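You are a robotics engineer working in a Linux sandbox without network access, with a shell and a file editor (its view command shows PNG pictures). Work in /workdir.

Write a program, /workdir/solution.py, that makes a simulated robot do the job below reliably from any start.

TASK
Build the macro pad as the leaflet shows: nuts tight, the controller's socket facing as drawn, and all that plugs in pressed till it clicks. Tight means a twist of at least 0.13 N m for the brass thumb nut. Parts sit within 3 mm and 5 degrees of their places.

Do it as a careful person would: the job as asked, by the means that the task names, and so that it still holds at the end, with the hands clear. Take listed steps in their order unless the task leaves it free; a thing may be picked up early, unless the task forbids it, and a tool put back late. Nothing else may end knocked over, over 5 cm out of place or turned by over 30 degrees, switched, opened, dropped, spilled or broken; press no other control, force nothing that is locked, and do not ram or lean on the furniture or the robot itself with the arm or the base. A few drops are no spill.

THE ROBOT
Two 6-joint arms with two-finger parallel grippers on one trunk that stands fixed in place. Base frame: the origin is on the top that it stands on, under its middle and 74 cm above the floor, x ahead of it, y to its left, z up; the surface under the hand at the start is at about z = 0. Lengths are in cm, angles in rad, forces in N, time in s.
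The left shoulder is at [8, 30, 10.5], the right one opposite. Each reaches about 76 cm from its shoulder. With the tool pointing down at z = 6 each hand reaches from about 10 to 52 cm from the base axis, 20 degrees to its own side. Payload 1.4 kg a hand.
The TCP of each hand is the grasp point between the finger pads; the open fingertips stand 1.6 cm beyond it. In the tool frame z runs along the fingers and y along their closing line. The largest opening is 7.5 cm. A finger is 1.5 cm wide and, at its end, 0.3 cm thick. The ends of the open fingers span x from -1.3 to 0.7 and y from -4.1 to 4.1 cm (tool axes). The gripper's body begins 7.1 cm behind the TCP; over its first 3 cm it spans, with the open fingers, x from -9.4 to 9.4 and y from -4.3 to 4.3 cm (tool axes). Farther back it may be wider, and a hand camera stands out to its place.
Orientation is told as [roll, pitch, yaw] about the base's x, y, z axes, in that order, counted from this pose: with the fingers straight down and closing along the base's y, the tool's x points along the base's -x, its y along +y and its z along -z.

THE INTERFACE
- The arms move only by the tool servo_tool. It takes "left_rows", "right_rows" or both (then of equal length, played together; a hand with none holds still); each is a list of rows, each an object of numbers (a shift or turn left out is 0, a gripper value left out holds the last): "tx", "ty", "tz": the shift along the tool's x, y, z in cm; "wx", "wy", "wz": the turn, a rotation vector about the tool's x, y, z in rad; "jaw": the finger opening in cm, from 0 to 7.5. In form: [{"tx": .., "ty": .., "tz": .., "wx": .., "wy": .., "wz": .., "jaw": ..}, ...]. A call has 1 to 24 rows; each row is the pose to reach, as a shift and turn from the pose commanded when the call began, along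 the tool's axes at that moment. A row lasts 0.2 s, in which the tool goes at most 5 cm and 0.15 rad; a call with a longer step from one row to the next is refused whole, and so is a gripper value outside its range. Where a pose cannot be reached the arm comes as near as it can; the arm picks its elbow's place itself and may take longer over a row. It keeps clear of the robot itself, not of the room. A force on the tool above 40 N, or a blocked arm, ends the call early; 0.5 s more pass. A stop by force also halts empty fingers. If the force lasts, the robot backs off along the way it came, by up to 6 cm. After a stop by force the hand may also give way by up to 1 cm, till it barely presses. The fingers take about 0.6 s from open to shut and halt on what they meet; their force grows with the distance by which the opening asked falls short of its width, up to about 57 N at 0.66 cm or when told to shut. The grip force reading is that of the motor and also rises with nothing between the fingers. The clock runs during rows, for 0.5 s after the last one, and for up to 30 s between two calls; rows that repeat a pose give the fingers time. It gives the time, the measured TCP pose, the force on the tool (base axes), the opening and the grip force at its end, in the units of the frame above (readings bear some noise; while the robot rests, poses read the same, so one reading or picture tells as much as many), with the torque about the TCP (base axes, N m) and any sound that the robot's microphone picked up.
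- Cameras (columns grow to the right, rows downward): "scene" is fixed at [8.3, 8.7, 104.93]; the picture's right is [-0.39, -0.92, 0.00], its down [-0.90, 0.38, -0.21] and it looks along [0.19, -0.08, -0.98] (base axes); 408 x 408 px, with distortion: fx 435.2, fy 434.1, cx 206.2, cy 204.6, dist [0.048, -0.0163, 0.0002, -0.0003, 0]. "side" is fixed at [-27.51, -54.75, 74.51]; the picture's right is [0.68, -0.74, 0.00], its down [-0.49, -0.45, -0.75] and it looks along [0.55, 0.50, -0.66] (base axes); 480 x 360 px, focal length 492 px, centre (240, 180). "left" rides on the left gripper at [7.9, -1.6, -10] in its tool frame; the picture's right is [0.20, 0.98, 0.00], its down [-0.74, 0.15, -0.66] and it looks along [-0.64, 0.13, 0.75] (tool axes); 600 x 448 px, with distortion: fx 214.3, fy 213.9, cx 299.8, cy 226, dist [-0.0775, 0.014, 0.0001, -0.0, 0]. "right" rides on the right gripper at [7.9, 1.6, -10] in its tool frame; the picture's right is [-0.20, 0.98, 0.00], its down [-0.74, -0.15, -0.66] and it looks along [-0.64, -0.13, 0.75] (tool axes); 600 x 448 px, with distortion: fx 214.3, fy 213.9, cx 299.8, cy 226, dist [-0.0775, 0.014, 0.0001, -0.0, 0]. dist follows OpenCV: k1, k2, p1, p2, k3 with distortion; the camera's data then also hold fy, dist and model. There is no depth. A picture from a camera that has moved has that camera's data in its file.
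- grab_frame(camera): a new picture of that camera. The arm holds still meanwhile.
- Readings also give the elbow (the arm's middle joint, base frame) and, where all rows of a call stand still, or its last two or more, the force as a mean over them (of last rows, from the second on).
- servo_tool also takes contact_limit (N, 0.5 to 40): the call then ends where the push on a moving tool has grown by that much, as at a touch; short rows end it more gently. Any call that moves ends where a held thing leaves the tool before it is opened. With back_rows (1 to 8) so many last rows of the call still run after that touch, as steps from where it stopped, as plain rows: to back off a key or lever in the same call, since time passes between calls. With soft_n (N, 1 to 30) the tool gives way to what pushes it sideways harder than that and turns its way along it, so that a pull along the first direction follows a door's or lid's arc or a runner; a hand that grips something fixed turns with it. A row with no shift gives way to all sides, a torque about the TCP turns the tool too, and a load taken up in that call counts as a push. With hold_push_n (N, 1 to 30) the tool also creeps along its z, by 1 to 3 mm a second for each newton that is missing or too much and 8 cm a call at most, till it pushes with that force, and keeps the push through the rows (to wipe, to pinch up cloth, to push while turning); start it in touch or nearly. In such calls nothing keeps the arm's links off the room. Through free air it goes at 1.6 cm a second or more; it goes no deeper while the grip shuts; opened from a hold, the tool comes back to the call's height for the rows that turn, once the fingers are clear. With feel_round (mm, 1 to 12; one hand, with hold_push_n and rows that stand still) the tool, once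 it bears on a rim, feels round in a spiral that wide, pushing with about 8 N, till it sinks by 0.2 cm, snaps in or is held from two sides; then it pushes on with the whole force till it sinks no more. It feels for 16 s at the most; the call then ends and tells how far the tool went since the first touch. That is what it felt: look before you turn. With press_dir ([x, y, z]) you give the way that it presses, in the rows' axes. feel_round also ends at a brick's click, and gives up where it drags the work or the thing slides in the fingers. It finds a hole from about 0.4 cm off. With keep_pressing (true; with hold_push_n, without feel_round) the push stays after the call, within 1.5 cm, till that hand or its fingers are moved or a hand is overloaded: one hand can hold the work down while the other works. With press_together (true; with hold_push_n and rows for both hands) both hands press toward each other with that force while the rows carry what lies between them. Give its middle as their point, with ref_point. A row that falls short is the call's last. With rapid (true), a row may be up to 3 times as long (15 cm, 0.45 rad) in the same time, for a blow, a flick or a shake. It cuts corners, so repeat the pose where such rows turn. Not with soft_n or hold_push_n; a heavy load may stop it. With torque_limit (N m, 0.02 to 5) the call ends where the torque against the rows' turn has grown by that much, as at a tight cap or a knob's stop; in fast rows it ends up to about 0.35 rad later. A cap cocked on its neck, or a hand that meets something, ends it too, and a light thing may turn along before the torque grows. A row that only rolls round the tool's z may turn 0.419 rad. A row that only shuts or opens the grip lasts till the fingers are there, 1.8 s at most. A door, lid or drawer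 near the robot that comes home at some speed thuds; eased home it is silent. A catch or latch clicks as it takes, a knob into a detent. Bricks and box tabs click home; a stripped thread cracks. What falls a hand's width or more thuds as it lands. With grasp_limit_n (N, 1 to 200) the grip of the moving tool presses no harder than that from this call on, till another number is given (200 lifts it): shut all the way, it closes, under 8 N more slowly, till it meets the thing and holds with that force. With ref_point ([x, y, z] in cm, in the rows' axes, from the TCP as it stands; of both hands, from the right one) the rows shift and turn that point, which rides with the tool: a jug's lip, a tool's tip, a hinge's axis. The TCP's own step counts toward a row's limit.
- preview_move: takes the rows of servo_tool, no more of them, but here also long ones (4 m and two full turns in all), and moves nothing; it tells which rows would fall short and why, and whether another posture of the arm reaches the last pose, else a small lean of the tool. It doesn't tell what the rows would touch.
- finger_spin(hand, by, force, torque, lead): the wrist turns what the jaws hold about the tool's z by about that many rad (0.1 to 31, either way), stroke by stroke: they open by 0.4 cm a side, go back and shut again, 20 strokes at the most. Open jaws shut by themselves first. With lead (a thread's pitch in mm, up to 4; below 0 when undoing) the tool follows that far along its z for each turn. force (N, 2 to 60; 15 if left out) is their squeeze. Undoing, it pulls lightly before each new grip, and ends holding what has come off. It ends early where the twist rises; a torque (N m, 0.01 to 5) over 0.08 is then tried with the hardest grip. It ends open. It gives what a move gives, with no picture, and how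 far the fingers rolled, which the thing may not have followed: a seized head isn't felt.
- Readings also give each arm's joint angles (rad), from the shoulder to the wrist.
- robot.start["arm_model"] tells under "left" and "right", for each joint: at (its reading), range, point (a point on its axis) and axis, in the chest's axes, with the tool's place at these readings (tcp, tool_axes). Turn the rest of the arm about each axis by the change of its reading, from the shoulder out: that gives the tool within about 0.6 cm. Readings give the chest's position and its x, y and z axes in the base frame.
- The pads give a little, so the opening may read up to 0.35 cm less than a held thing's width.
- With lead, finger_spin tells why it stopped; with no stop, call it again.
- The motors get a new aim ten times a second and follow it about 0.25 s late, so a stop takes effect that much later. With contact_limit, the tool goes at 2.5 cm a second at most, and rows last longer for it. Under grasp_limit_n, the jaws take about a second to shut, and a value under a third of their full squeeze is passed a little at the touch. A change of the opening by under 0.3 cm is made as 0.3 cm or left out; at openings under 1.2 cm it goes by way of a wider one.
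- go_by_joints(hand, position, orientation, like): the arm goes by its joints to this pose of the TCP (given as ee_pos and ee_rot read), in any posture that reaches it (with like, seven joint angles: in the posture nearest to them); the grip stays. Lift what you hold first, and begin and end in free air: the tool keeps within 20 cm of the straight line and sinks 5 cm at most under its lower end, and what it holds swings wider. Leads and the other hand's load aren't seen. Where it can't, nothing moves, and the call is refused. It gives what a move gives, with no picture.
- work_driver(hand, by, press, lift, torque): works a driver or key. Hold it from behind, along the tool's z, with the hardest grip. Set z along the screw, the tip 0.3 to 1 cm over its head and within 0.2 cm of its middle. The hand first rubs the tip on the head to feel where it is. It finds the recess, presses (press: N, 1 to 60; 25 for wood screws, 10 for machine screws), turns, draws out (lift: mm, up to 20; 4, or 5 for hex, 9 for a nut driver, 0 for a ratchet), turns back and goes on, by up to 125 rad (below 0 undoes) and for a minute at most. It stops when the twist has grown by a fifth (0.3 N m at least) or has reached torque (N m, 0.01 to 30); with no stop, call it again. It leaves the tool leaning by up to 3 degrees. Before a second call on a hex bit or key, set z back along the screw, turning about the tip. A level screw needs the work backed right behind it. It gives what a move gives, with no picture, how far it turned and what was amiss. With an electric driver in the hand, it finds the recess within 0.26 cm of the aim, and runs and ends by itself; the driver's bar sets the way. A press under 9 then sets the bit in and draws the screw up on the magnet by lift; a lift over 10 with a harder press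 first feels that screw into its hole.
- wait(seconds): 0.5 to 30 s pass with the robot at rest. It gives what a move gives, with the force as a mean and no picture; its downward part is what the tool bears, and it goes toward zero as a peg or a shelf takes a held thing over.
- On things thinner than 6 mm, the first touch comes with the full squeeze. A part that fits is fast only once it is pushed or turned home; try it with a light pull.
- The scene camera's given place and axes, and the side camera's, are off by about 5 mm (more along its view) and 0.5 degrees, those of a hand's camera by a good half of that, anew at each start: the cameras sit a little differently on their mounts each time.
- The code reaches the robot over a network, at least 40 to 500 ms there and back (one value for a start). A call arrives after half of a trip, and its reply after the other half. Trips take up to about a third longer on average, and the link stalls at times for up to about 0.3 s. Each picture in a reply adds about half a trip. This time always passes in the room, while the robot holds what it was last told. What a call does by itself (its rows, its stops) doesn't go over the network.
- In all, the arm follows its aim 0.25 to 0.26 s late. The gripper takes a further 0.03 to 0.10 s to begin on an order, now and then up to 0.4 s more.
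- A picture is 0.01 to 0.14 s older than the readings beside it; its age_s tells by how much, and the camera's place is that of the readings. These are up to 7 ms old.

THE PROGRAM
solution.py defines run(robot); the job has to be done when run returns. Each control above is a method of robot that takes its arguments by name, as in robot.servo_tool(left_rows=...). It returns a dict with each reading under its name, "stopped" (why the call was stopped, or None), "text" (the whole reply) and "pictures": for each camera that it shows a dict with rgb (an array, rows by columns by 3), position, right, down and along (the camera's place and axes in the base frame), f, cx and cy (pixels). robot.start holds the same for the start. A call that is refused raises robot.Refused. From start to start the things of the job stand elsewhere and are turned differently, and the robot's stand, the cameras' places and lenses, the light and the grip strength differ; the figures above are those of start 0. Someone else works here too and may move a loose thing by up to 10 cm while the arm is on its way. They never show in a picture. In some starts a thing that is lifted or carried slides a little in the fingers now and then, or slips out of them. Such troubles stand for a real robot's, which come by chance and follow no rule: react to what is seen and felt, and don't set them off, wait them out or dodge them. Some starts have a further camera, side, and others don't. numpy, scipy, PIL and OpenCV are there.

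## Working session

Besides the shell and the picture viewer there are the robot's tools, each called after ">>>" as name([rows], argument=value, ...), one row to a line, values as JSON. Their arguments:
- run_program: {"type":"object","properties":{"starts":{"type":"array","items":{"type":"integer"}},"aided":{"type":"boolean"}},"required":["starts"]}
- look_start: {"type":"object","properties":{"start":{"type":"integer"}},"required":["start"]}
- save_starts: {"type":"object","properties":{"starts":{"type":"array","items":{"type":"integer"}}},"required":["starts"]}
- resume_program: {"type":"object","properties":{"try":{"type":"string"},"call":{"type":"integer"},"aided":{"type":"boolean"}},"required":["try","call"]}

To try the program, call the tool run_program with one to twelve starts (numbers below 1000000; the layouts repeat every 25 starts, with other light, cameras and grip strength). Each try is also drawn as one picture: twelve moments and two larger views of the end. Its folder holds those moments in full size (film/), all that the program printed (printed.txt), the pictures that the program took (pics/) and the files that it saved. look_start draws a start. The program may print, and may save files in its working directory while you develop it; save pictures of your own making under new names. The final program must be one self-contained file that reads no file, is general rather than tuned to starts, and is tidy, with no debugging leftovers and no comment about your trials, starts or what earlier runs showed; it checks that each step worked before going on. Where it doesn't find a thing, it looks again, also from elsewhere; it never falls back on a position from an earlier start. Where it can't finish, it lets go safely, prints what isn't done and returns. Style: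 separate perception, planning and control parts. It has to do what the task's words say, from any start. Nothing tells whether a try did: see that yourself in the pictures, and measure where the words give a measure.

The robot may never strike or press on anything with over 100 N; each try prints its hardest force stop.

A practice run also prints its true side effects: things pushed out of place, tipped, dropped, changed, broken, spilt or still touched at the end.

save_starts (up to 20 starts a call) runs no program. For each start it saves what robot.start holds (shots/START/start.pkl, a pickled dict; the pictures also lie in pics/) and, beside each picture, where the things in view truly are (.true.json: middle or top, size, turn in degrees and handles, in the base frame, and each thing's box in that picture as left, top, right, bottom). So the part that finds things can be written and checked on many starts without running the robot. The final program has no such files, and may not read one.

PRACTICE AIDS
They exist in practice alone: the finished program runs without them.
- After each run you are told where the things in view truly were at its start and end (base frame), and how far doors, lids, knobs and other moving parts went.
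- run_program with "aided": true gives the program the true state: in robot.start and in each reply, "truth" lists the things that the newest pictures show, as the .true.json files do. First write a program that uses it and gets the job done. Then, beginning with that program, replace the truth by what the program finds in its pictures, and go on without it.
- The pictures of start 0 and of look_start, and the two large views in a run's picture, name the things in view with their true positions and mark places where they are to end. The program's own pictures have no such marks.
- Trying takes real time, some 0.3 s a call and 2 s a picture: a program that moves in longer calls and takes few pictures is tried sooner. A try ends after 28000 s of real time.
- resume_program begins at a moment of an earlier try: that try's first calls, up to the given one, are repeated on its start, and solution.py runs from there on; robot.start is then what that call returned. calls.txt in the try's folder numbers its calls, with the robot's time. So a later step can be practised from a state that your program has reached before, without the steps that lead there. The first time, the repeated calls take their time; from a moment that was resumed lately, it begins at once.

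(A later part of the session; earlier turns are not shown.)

```bash
cd /workdir; for r in 011_start12 013_start12; do echo "=== $r"; cat runs/$r/solution.py; done; tail -32 runs/011_start12/log.txt | cut -c1-200
```

```text
=== 011_start12
import sys; sys.path.insert(0,'/workdir')
from lib import *
import pickle,time
np.set_printoptions(suppress=True,linewidth=200,precision=2)
log=open('log.txt','w',buffering=1)
def P(*a): print(*a,file=log)
def show(f): return f"{f[:3,3]} yaw {np.degrees(yaw_of(f)):.1f} lean {np.degrees(f[2,:2])}"
def run(robot):
    B=Builder(robot); B.survey(); S=B.scene; B.room.leaflets=[(50.,-200,200)]
    pickle.dump((S,[a.body for a in B.arms]),open('scene.pkl','wb'))
    for p,m in S.marks.items(): P(p.name,show(m.frame),len(m.sightings))
    pad=levelled(S.marks[BASE].frame,0); top=BASE; height=BASE.thickness
    def txt(a): r=a.reply; return f"stopped={r['stopped']} w={a.opening} gf={r[a.side+'_finger_force']} F={r[a.side+'_contact_force']} t={r['t']}"
    for plate in LAYERS[1:]:
        P('=====',plate.name)
        def plan():
            frame=S.marks[plate].frame; best=None
            for cost,g in plate_grasps(plate,frame):
                if best and cost>best[0]: break
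                for arm in B.arms:
                    if B.room.clearance(arm.body,frame@g,PLATE_OPENING)<.3 or arm.body.posture(shifted(z=3)@frame@g) is None: continue
                    for flip in ((np.eye(4),HALF_TURN) if plate is not SWITCH_PLATE else (np.eye(4),)):
                        t=pad@flip@shifted(z=height+plate.thickness)
                        if min(B.room.clearance(arm.body,shifted(z=z)@t@g) for z in (0,4))<.3: continue
                        c=cost+.3*(~S.vacant(carry(frame@g,finger_sweep(PLATE_OPENING,5.6)))).sum()+.3*(arm is B.left)
                        if best is None or c<best[0]: best=(c,arm,g,flip)
            return best
        best=plan()
        if best is None: P('no plan'); return
        c,arm,g,flip=best; P(arm.side,c,show(g))
        if plate is BOARD: pad=pad@flip; flip=np.eye(4)
        B.park(arm.other)
        B.travel(arm,raised(arm.body,S.marks[plate].frame@g,CRUISE),PLATE_OPENING)
        sg=S.add(arm.look())[plate]; P('seen',sg.agreeing,sg.shown,show(sg.frame)); P('mark',show(S.marks[plate].frame))
        frame=sg.frame; h=frame@g; low=carry(h,fingertips(PLATE_OPENING))[:,2].min()
        arm.follow([h@shifted(z=-1.5)]); arm.settle(h@shifted(z=-1.2),.15)
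        arm.follow([h],stride=.7); P('down',txt(arm),twist_of(inverse(h)@arm.hand),low)
        if low<.15:
            arm.play([{}]*3,hold_push_n=2); P('touch',txt(arm),twist_of(inverse(h)@arm.hand),carry(arm.hand,fingertips(PLATE_OPENING))[:,2])
        arm.set_jaw(0,grasp_limit_n=15); P('grip',txt(arm),twist_of(inverse(h)@arm.hand))
        held=inverse(arm.hand)@frame; del S.marks[plate]
        arm.follow([shifted(z=1)@arm.hand,shifted(z=3)@arm.hand],stride=1); arm.load=plate_balls(inverse(held)); P('lifted',txt(arm))
        if arm.opening<5: P('lost'); arm.look(); return
        t=pad@flip@shifted(z=height+plate.thickness)
        side=np.sign(arm.body.mount[1,3]); over=t@inverse(held)
        B.travel(arm,raised(arm.body,shifted(*(-side*6*over[:3,1]))@over,7.5))
        v=arm.look()
        sg=Sighting(v,plate,v.hand@held,[.3,.1,.2,.03,.05,.03],(8,5,3,2,2)); P('in hand',sg.agreeing,sg.shown,twist_of(inverse(v.hand@held)@sg.frame)*[1,1,1,57,57,57])
        held=inverse(v.hand)@sg.frame
        v.mask_solid(plate_corners(plate,sg.frame,.1))
        sp=S.add(v)[top]; P('pad',sp.agreeing,sp.shown,show(sp.frame)); P('mark',show(S.marks[top].frame))
        f=S.marks[top].frame; f=f if abs(wrapped(yaw_of(f)-yaw_of(pad)))<1.5 else f@HALF_TURN
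        pad=levelled(f,0); t=pad@flip@shifted(z=height+plate.thickness); goal=t@inverse(held)
        above=POST_TOP-height+.6
        arm.follow([shifted(z=above+1.2)@goal,shifted(z=above+.4)@goal],stride=2); arm.settle(shifted(z=above)@goal,.12,9)
        P('hover',twist_of(inverse(t)@arm.hand@held)*[1,1,1,57,57,57])
        tips=carry(goal,fingertips(5.5))[:,2].min(); end=max(height+.1-tips,.1)
        arm.follow([shifted(z=end)@goal],stride=.5); P('placed',end,txt(arm),twist_of(inverse(t)@arm.hand@held)*[1,1,1,57,57,57])
        v=arm.look(); sg=Sighting(v,plate,v.hand@held,[.3,.1,.2,.03,.05,.03],(8,5,3,2,2)); P('in hand',sg.agreeing,sg.shown,twist_of(inverse(v.hand@held)@sg.frame)*[1,1,1,57,57,57])
        arm.set_jaw(6.8); arm.load=NO_LOAD
        arm.follow([raised(arm.body,arm.hand,CRUISE)]); del S.marks[top]
        v=arm.look(); sg=Sighting(v,plate,t,[.3,.3,.3,.05,.05,.05],(8,5,3,2,2)); P('result',sg.agreeing,sg.shown,twist_of(inverse(t)@sg.frame)*[1,1,1,57,57,57])
        height+=plate.thickness; top=plate; S.note(plate,sg.frame,(height,)); S.add(v)
    pickle.dump((S,[a.body for a in B.arms],pad),open('scene2.pkl','wb'))
=== 013_start12
import sys; sys.path.insert(0,'/workdir')
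from harness import *
def run(robot):
    B,pad=restore(robot,'/workdir/runs/011_start12/scene2.pkl'); B.room.leaflets=[(45.5,-50,-6)]; rekey(B.scene)
    B.scene.marks[TOP_FRAME].rest_heights=(TOP,)
    arm=B.right
    held=take(B,arm,NUT,(33.3,-52.8),0,.4,3.2,hyaw=-.7)
    seat=pad@shifted(POST_U,0,POST_TOP)
    bearing=math.atan2(seat[1,3]+30,seat[0,3]-6)
    def goal(z):
        h=tool_pose([0,0,0],bearing); return shifted(*(carry(pad,[POST_U,0,z])-h[:3,:3]@held[:3,3]))@h
    B.travel(arm,goal(POST_TOP+2))
    pad,v=see_pad(B,arm,pad)
    arm.follow([goal(POST_TOP+.6)],stride=1); arm.settle(goal(POST_TOP+.3),.08)
    def where(): return carry(inverse(pad),(arm.hand@held)[:3,3])
    P('above',where(),txt(arm)); arm.look()
    arm.play([{}]*3,hold_push_n=3); P('pushed',where(),txt(arm),arm.reply['text']); arm.look()
    save(B,'s.pkl',pad,held)
    for i in range(2):
        arm._note(robot.finger_spin(hand='right',by=12,force=15,torque=.16,lead=1.0)); P('spin',where(),txt(arm),arm.reply['text']); 
        pad,v=see_pad(B,arm,pad)
hover [ 0.02  0.06  2.6   0.13  0.04 -0.15]
placed 0.5392745830588295 stopped=None w=5.55 gf=12.4 F=[0.2, -0.3, 0.1] t=123.2 [ 0.01 -0.08  0.54  0.    0.03 -0.14]
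in hand 179 193 [ 0.   -0.   -0.01 -0.05 -0.21 -0.03]
result 223 234 [ 0.    0.    0.07 -0.52 -0.03  0.17]
===== switch plate
right 0.0 [0.   0.   0.91] yaw -0.0 lean [0. 0.]
seen 245 245 [25.74  5.39  1.36] yaw -92.7 lean [ 0.16 -0.06]
mark [25.81  5.5   1.48] yaw -92.8 lean [-0.04 -0.37]
down stopped=None w=6.77 gf=0.0 F=[1.2, 3.1, -0.1] t=133.1 [-0.02  0.06 -0.24  0.   -0.    0.  ] 0.7044951636345138
grip stopped=None w=5.59 gf=11.2 F=[-1.3, -2.0, -0.3] t=134.7 [ 0.04  0.17 -0.07  0.   -0.   -0.  ]
lifted stopped=None w=5.59 gf=11.8 F=[-0.6, -0.8, -1.8] t=136.3
in hand 188 209 [-0.1  -0.21  0.16  0.43  0.37  0.44]
pad 94 95 [ 23.43 -21.05   1.38] yaw 86.1 lean [-0.24 -0.04]
mark [ 23.31 -21.05   1.4 ] yaw 86.1 lean [-0.  -0.1]
hover [ 0.03  0.    2.41  0.42 -0.02 -0.14]
placed 0.5504966796344497 stopped=None w=5.59 gf=11.7 F=[1.3, -0.3, -1.6] t=146.8 [ 0.03 -0.05  0.61 -0.28 -0.15  0.1 ]
in hand 206 211 [-0.03  0.01  0.04 -1.02  0.37 -0.26]
result 245 250 [-0.03 -0.   -0.05  0.07  0.29 -0.24]
===== top frame
right 1.5 [-0.21  0.    0.89] yaw 180.0 lean [-11.38   0.  ]
seen 204 215 [38.95  4.92  1.58] yaw 86.1 lean [0.19 0.07]
mark [38.98  4.85  1.5 ] yaw 86.1 lean [ 0.04 -0.08]
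down stopped=None w=6.81 gf=0.1 F=[-2.9, -2.8, -0.1] t=160.5 [ 0.08 -0.11 -0.12  0.   -0.   -0.  ] 0.8098882440838371
grip stopped=None w=5.55 gf=13.7 F=[0.4, -0.4, 0.7] t=162.3 [ 0.02 -0.08  0.03  0.   -0.    0.  ]
lifted stopped=None w=5.55 gf=13.8 F=[-2.6, -2.6, -1.7] t=163.8
in hand 171 192 [-0.17 -0.05 -0.02 -0.35 -0.05 -0.1 ]
pad 139 150 [ 23.36 -21.03   1.7 ] yaw 85.6 lean [ 0.01 -0.27]
mark [ 23.34 -21.06   1.65] yaw 85.8 lean [-0.11 -0.06]
hover [-0.02  0.05  2.06 -0.01  0.01 -0.14]
placed 0.5821166511944662 stopped=None w=5.55 gf=14.4 F=[-0.3, -0.9, 0.7] t=172.2 [ 0.03 -0.08  0.82 -0.07  0.17 -0.04]
in hand 167 190 [-0.01  0.    0.   -0.07 -0.36  0.01]
result 205 211 [-0.02 -0.04  0.1   0.09 -0.11 -0.1 ]
```

```bash
cd /workdir; grep -l "torque_limit" runs/*/solution.py; for r in $(grep -l "torque_limit" runs/*/solution.py | tail -2); do echo "=== $r"; cat $r; tail -22 $(dirname $r)/log.txt | cut -c1-230; done
```

```text
runs/016_start12/solution.py
runs/017_start12/solution.py
=== runs/016_start12/solution.py
import sys; sys.path.insert(0,'/workdir')
from harness import *
def run(robot):
    B,pad,held=restore(robot,'/workdir/runs/014_start12/s.pkl'); rekey(B.scene); arm=B.right
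    def where(): return carry(inverse(pad),carry(arm.hand,[0,0,FINGERTIP])), round(arm.body.joints(arm.reading)[5],2)
    def log(s): P(s,where(),txt(arm),arm.reply['right_torque'],[t[1:3] for t in true_of(arm.reply,'nut','base') if t[1][0]<40],round(time.time()-t0))
    t0=time.time(); robot.grab_frame(camera='right')
    arm.play([{}]*3,hold_push_n=4); log('push')
    c=carry(pad,[POST_U,0,0]); bearing=math.atan2(c[1]+30,c[0]-6)
    def at(yaw,tip): return tool_pose([c[0],c[1],tip+FINGERTIP],yaw)
    def rows(hands,jaws): return [dict(zip(ROW_KEYS,twist_of(inverse(arm.reading)@arm.body.reading_for(h)).tolist()),**({} if j is None else {'jaw':j})) for h,j in zip(hands,jaws)]
    tip=where()[0][2]; y=hand_yaw(arm.hand)
    arm.play(rows([at(a,tip) for a in np.linspace(y,bearing-1.6,14)[1:]],[None]*13),hold_push_n=4); log('first')
    arm.set_jaw(3.2); log('open')
    for k in range(12):
        y=hand_yaw(arm.hand); n=math.ceil((bearing+1.5-y)/.38)
        # rotation vectors wrap at pi: keep each call under that
        arm.play(rows([at(a,2.65) for a in np.linspace(y,bearing+1.5,n+1)[1:]],[3.2]*n),rapid=True); log('back')
        y=hand_yaw(arm.hand)
        hs=[at(bearing+1.5,2.65)]*3+[at(a,2.62) for a in np.linspace(bearing+1.5,bearing-1.55,10)[1:]]
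        arm.play(rows(hs,[1.55]*len(hs)),rapid=True,torque_limit=.07); log('turn')
        stop=arm.reply['stopped']
        arm.set_jaw(3.2)
        if stop: break
    save(B,'s.pkl',pad,held)
back (array([ 8.64, -0.24,  2.95]), np.float64(-1.33)) stopped=None w=3.22 gf=0.0 F=[0.0, -0.4, -0.5] t=209.5 [] [0.01, -0.04, -0.02] [([23.2, -21.1, 1.6], -93.0), ([23.7, -12.3, 3.1], 63.0)] 65
turn (array([9.06, 0.47, 2.87]), np.float64(1.38)) stopped=None w=1.74 gf=12.0 F=[0.3, -0.2, 1.9] t=212.9 [] [-0.01, -0.02, 0.03] [([23.2, -21.1, 1.6], -94.0), ([23.7, -12.3, 3.1], -112.0)] 84
back (array([ 8.56, -0.29,  2.38]), np.float64(-1.32)) stopped=None w=3.22 gf=0.0 F=[0.0, 0.2, 1.3] t=216.1 [] [0.0, 0.0, -0.02] [([23.2, -21.1, 1.6], -94.0), ([23.7, -12.3, 3.1], -110.0)] 91
turn (array([9.03, 0.32, 2.44]), np.float64(1.37)) stopped=None w=1.74 gf=12.2 F=[-0.5, 0.7, -0.8] t=219.6 [] [0.09, 0.07, 0.05] [([23.3, -21.1, 1.6], -94.0), ([24.0, -12.3, 3.1], 79.0)] 113
back (array([ 8.63, -0.36,  3.  ]), np.float64(-1.32)) stopped=None w=3.15 gf=0.1 F=[1.4, 1.8, 0.7] t=222.8 [] [-0.03, 0.04, -0.03] [([23.3, -21.1, 1.6], -95.0), ([24.0, -12.3, 3.0], 79.0)] 120
turn (array([8.96, 0.08, 2.85]), np.float64(1.37)) stopped=None w=1.7 gf=9.5 F=[0.9, 0.3, 2.8] t=226.2 [] [0.04, -0.05, 0.06] [([23.3, -21.1, 1.6], -95.0), ([24.0, -12.3, 3.0], -88.0)] 139
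back (array([ 8.6 , -0.04,  2.32]), np.float64(-1.32)) stopped=None w=3.22 gf=0.1 F=[0.9, 2.1, 1.1] t=229.6 [] [-0.01, 0.07, -0.04] [([23.3, -21.1, 1.6], -95.0), ([24.0, -12.3, 3.0], -88.0)] 147
turn (array([8.89, 0.17, 2.31]), np.float64(1.38)) stopped=None w=1.7 gf=11.1 F=[0.4, 1.2, 0.2] t=232.6 [] [0.02, -0.06, 0.08] [([23.2, -21.0, 1.6], -94.0), ([23.8, -12.3, 3.0], 96.0)] 165
back (array([ 8.82, -0.13,  2.76]), np.float64(-1.33)) stopped=None w=3.22 gf=0.0 F=[1.4, 2.3, 0.3] t=236.0 [] [0.03, 0.05, -0.08] [([23.3, -21.0, 1.6], -94.0), ([23.9, -12.3, 3.0], 97.0)] 173
turn (array([8.9 , 0.14, 2.72]), np.float64(1.37)) stopped=None w=1.74 gf=12.0 F=[1.1, 1.4, 2.4] t=239.0 [] [-0.03, 0.01, 0.09] [([23.3, -21.0, 1.6], -94.0), ([23.9, -12.3, 2.9], -76.0)] 191
back (array([ 8.67, -0.1 ,  2.57]), np.float64(-1.32)) stopped=None w=3.22 gf=0.0 F=[1.8, 1.1, -1.5] t=242.3 [] [0.05, 0.04, -0.06] [([23.3, -21.0, 1.6], -94.0), ([23.9, -12.3, 2.9], -76.0)] 199
turn (array([8.81, 0.18, 2.52]), np.float64(1.37)) stopped=None w=1.7 gf=10.2 F=[-2.0, -0.2, 0.1] t=245.8 [] [0.03, -0.04, 0.07] [([23.2, -21.0, 1.6], -94.0), ([23.9, -12.3, 2.9], 121.0)] 224
back (array([ 8.79, -0.19,  2.85]), np.float64(-1.32)) stopped=None w=3.22 gf=0.0 F=[0.3, -0.2, -0.5] t=248.9 [] [-0.01, 0.01, -0.01] [([23.2, -21.0, 1.6], -94.0), ([23.9, -12.3, 2.9], 121.0)] 232
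turn (array([8.96, 0.19, 2.72]), np.float64(1.36)) stopped=None w=1.7 gf=10.9 F=[0.0, 1.0, 2.6] t=252.0 [] [-0.05, 0.03, 0.06] [([23.3, -21.0, 1.6], -94.0), ([23.9, -12.2, 2.9], -53.0)] 252
back (array([ 8.75, -0.19,  2.51]), np.float64(-1.33)) stopped=None w=3.22 gf=0.1 F=[0.5, 1.1, 0.7] t=255.2 [] [0.0, 0.03, -0.05] [([23.3, -21.0, 1.6], -94.0), ([23.9, -12.2, 2.9], -53.0)] 258
turn (array([9.  , 0.28, 2.51]), np.float64(1.38)) stopped=None w=1.74 gf=12.5 F=[1.8, 1.7, -0.5] t=258.3 [] [-0.05, 0.06, 0.07] [([23.2, -21.0, 1.6], -94.0), ([23.8, -12.2, 2.8], 134.0)] 279
back (array([ 8.67, -0.25,  2.81]), np.float64(-1.33)) stopped=None w=3.22 gf=0.2 F=[-0.6, 0.1, 0.2] t=261.7 [] [0.03, 0.0, -0.01] [([23.2, -21.0, 1.6], -94.0), ([23.8, -12.2, 2.8], 134.0)] 287
turn (array([9.02, 0.27, 2.78]), np.float64(1.37)) stopped=None w=1.7 gf=10.5 F=[1.0, 2.3, 0.6] t=264.7 [] [-0.06, 0.06, 0.02] [([23.2, -21.0, 1.6], -94.0), ([23.8, -12.2, 2.8], -29.0)] 308
back (array([ 8.51, -0.28,  2.55]), np.float64(-1.33)) stopped=None w=3.22 gf=0.0 F=[-0.6, -1.4, -0.3] t=267.9 [] [0.04, 0.0, -0.03] [([23.2, -21.0, 1.6], -94.0), ([23.8, -12.2, 2.8], -29.0)] 315
turn (array([9.13, 0.47, 2.52]), np.float64(1.38)) stopped=None w=1.74 gf=12.3 F=[1.1, 1.8, 0.8] t=271.3 [] [0.02, 0.06, 0.03] [([23.2, -21.0, 1.6], -94.0), ([23.8, -12.2, 2.7], 156.0)] 338
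back (array([ 8.66, -0.38,  2.69]), np.float64(-1.33)) stopped=None w=3.22 gf=0.1 F=[1.8, 1.3, -0.6] t=274.9 [] [0.02, 0.05, -0.05] [([23.2, -21.0, 1.6], -94.0), ([23.8, -12.2, 2.7], 157.0)] 346
turn (array([9.13, 0.53, 2.66]), np.float64(1.37)) stopped=None w=1.74 gf=11.7 F=[-0.8, 1.3, -1.1] t=278.5 [] [0.05, 0.02, 0.04] [([23.2, -21.0, 1.6], -94.0), ([23.8, -12.2, 2.7], -16.0)] 369
=== runs/017_start12/solution.py
import sys; sys.path.insert(0,'/workdir')
from harness import *
def run(robot):
    B,pad,held=restore(robot,'/workdir/runs/016_start12/s.pkl'); rekey(B.scene); arm=B.right
    def where(): return carry(inverse(pad),carry(arm.hand,[0,0,FINGERTIP])), round(arm.body.joints(arm.reading)[5],2)
    def log(s): P(s,where(),txt(arm),arm.reply['right_torque'],[t[1:3] for t in true_of(arm.reply,'nut','base') if t[1][0]<40],round(time.time()-t0))
    t0=time.time(); pad,v=see_pad(B,arm,pad)
    c=carry(pad,[POST_U,0,0]); bearing=math.atan2(c[1]+30,c[0]-6)
    def at(yaw,tip): return tool_pose([c[0],c[1],tip+FINGERTIP],yaw)
    def rows(hands,jaws): return [dict(zip(ROW_KEYS,twist_of(inverse(arm.reading)@arm.body.reading_for(h)).tolist()),**({} if j is None else {'jaw':j})) for h,j in zip(hands,jaws)]
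    def back(to=1.5):
        y=hand_yaw(arm.hand); n=math.ceil((bearing+to-y)/.38)
        arm.play(rows([at(a,2.6) for a in np.linspace(y,bearing+to,n+1)[1:]],[3.2]*n),rapid=True); arm.settle(at(bearing+to,2.6)); log('back')
    for k in range(4):
        back()
        hs=[at(bearing+1.5,2.6)]*3+[at(a,2.6) for a in np.linspace(bearing+1.5,bearing-1.55,10)[1:]]
        arm.play(rows(hs,[1.55]*len(hs)),rapid=True,torque_limit=.07); log('turn')
        stop=arm.reply['stopped']
        arm.set_jaw(3.2)
        if stop: break
    back(1.0)
    for lim in (.1,.16,.22,.3):
        arm.set_jaw(0); log('grip')
        y=hand_yaw(arm.hand); p=arm.hand[:3,3]
        arm.play(rows([tool_pose(p,y-.05*i) for i in range(1,13)],[None]*12),torque_limit=lim); log(f'tight {lim}')
        arm.set_jaw(3.2); log('open')
    save(B,'s.pkl',pad,held)
pad [ 23.38 -21.05   2.03] yaw 85.7 lean [ 0.04 -0.09]
back (array([ 8.79, -0.07,  2.59]), np.float64(-1.33)) stopped=None w=3.26 gf=0.0 F=[1.1, 0.3, 0.1] t=284.2 [] [-0.03, -0.02, 0.03] [([23.2, -21.0, 1.6], -94.0), ([23.8, -12.2, 2.7], -16.0)] 5
turn (array([8.89, 0.22, 2.64]), np.float64(1.36)) stopped=None w=1.7 gf=12.9 F=[0.4, 1.0, 0.2] t=287.6 [] [0.06, -0.02, 0.09] [([23.2, -21.0, 1.6], -94.0), ([23.8, -12.2, 2.7], -54.0)] 18
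back (array([8.82, 0.06, 2.56]), np.float64(-1.33)) stopped=None w=3.18 gf=0.0 F=[1.3, 0.6, 0.6] t=291.9 [] [-0.02, 0.04, -0.03] [([23.2, -21.0, 1.6], -94.0), ([23.8, -12.2, 2.7], -54.0)] 26
turn (array([8.88, 0.15, 2.66]), np.float64(1.37)) stopped=None w=1.7 gf=14.3 F=[1.2, 1.8, -0.4] t=296.6 [] [-0.1, 0.04, 0.01] [([23.2, -21.0, 1.6], -94.0), ([23.8, -12.2, 2.7], -58.0)] 42
back (array([8.71, 0.01, 2.59]), np.float64(-1.33)) stopped=None w=3.18 gf=0.2 F=[-1.3, -1.4, -0.1] t=300.8 [] [0.02, -0.02, 0.0] [([23.2, -21.0, 1.6], -94.0), ([23.8, -12.2, 2.7], -58.0)] 49
turn (array([8.91, 0.17, 2.56]), np.float64(1.37)) stopped=None w=1.7 gf=14.5 F=[2.7, 1.1, 1.2] t=304.2 [] [0.03, 0.04, 0.05] [([23.2, -21.0, 1.6], -94.0), ([23.8, -12.2, 2.7], -59.0)] 61
back (array([8.83, 0.09, 2.58]), np.float64(-1.33)) stopped=None w=3.18 gf=0.0 F=[0.7, -0.5, 0.1] t=308.7 [] [-0.04, -0.02, 0.05] [([23.2, -21.0, 1.6], -94.0), ([23.8, -12.2, 2.7], -59.0)] 70
turn (array([8.9 , 0.15, 2.62]), np.float64(0.05)) stopped=stopped in row 9 (right hand): the torque grew by the amount asked; the commanded pose is now the measured one w=1.7 gf=15.4 F=[-1.6, -1.4, -0.2] t=311.8 ['stopped in row 
back (array([ 8.84, -0.02,  2.54]), np.float64(-0.86)) stopped=None w=3.18 gf=0.1 F=[1.3, 0.6, 0.3] t=314.1 [] [0.03, 0.0, 0.0] [([23.2, -21.0, 1.6], -94.0), ([23.8, -12.2, 2.7], -59.0)] 84
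grip (array([8.74, 0.05, 2.58]), np.float64(-0.87)) stopped=None w=1.66 gf=55.7 F=[1.9, 1.4, 0.3] t=315.1 [] [0.03, 0.12, 0.03] [([23.2, -21.0, 1.6], -94.0), ([23.8, -12.2, 2.7], -59.0)] 88
tight 0.1 (array([8.73, 0.08, 2.58]), np.float64(-0.84)) stopped=stopped in row 3 (right hand): the torque grew by the amount asked; the commanded pose is now the measured one w=1.66 gf=56.1 F=[-0.5, -1.3, 0.2] t=316.1 ['stopped i
open (array([8.75, 0.08, 2.58]), np.float64(-0.84)) stopped=None w=3.26 gf=0.0 F=[0.8, 0.3, 0.0] t=317.2 [] [0.0, -0.01, -0.03] [([23.2, -21.0, 1.6], -94.0), ([23.8, -12.2, 2.7], -62.0)] 95
grip (array([8.74, 0.08, 2.58]), np.float64(-0.84)) stopped=None w=1.66 gf=55.8 F=[-0.9, -0.1, 0.0] t=318.3 [] [0.0, -0.11, 0.02] [([23.2, -21.0, 1.6], -94.0), ([23.8, -12.2, 2.7], -62.0)] 98
tight 0.16 (array([8.71, 0.07, 2.59]), np.float64(-0.71)) stopped=stopped in row 5 (right hand): the torque grew by the amount asked; the commanded pose is now the measured one w=1.66 gf=55.8 F=[1.1, -0.5, 0.3] t=320.6 ['stopped i
open (array([8.72, 0.08, 2.59]), np.float64(-0.71)) stopped=None w=3.26 gf=0.1 F=[0.4, -0.8, 0.1] t=321.6 [] [0.01, 0.02, 0.0] [([23.2, -21.0, 1.6], -94.0), ([23.8, -12.2, 2.7], -70.0)] 110
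grip (array([8.71, 0.06, 2.59]), np.float64(-0.71)) stopped=None w=1.66 gf=56.2 F=[0.2, -0.2, 0.4] t=322.7 [] [-0.03, -0.06, 0.02] [([23.2, -21.0, 1.6], -94.0), ([23.8, -12.2, 2.7], -70.0)] 113
tight 0.22 (array([8.74, 0.1 , 2.57]), np.float64(-0.52)) stopped=stopped in row 6 (right hand): the torque grew by the amount asked; the commanded pose is now the measured one w=1.66 gf=56.3 F=[-0.1, 0.8, 0.9] t=325.5 ['stopped i
open (array([8.74, 0.12, 2.57]), np.float64(-0.52)) stopped=None w=3.26 gf=0.1 F=[0.4, 0.4, 0.4] t=326.5 [] [-0.01, 0.02, -0.01] [([23.2, -21.0, 1.6], -94.0), ([23.8, -12.2, 2.7], -82.0)] 129
grip (array([8.74, 0.12, 2.57]), np.float64(-0.52)) stopped=None w=1.66 gf=56.0 F=[-0.4, -0.2, -0.5] t=327.6 [] [-0.04, -0.11, 0.02] [([23.2, -21.0, 1.6], -94.0), ([23.8, -12.2, 2.7], -82.0)] 132
tight 0.3 (array([8.78, 0.12, 2.57]), np.float64(-0.4)) stopped=stopped in row 5 (right hand): the torque grew by the amount asked; the commanded pose is now the measured one w=1.66 gf=55.9 F=[0.0, 0.2, -0.4] t=329.9 ['stopped in 
open (array([8.76, 0.14, 2.57]), np.float64(-0.4)) stopped=None w=3.26 gf=0.0 F=[0.9, 0.3, 0.0] t=330.9 [] [0.02, 0.01, 0.01] [([23.2, -21.0, 1.6], -94.0), ([23.8, -12.2, 2.7], -89.0)] 145
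```

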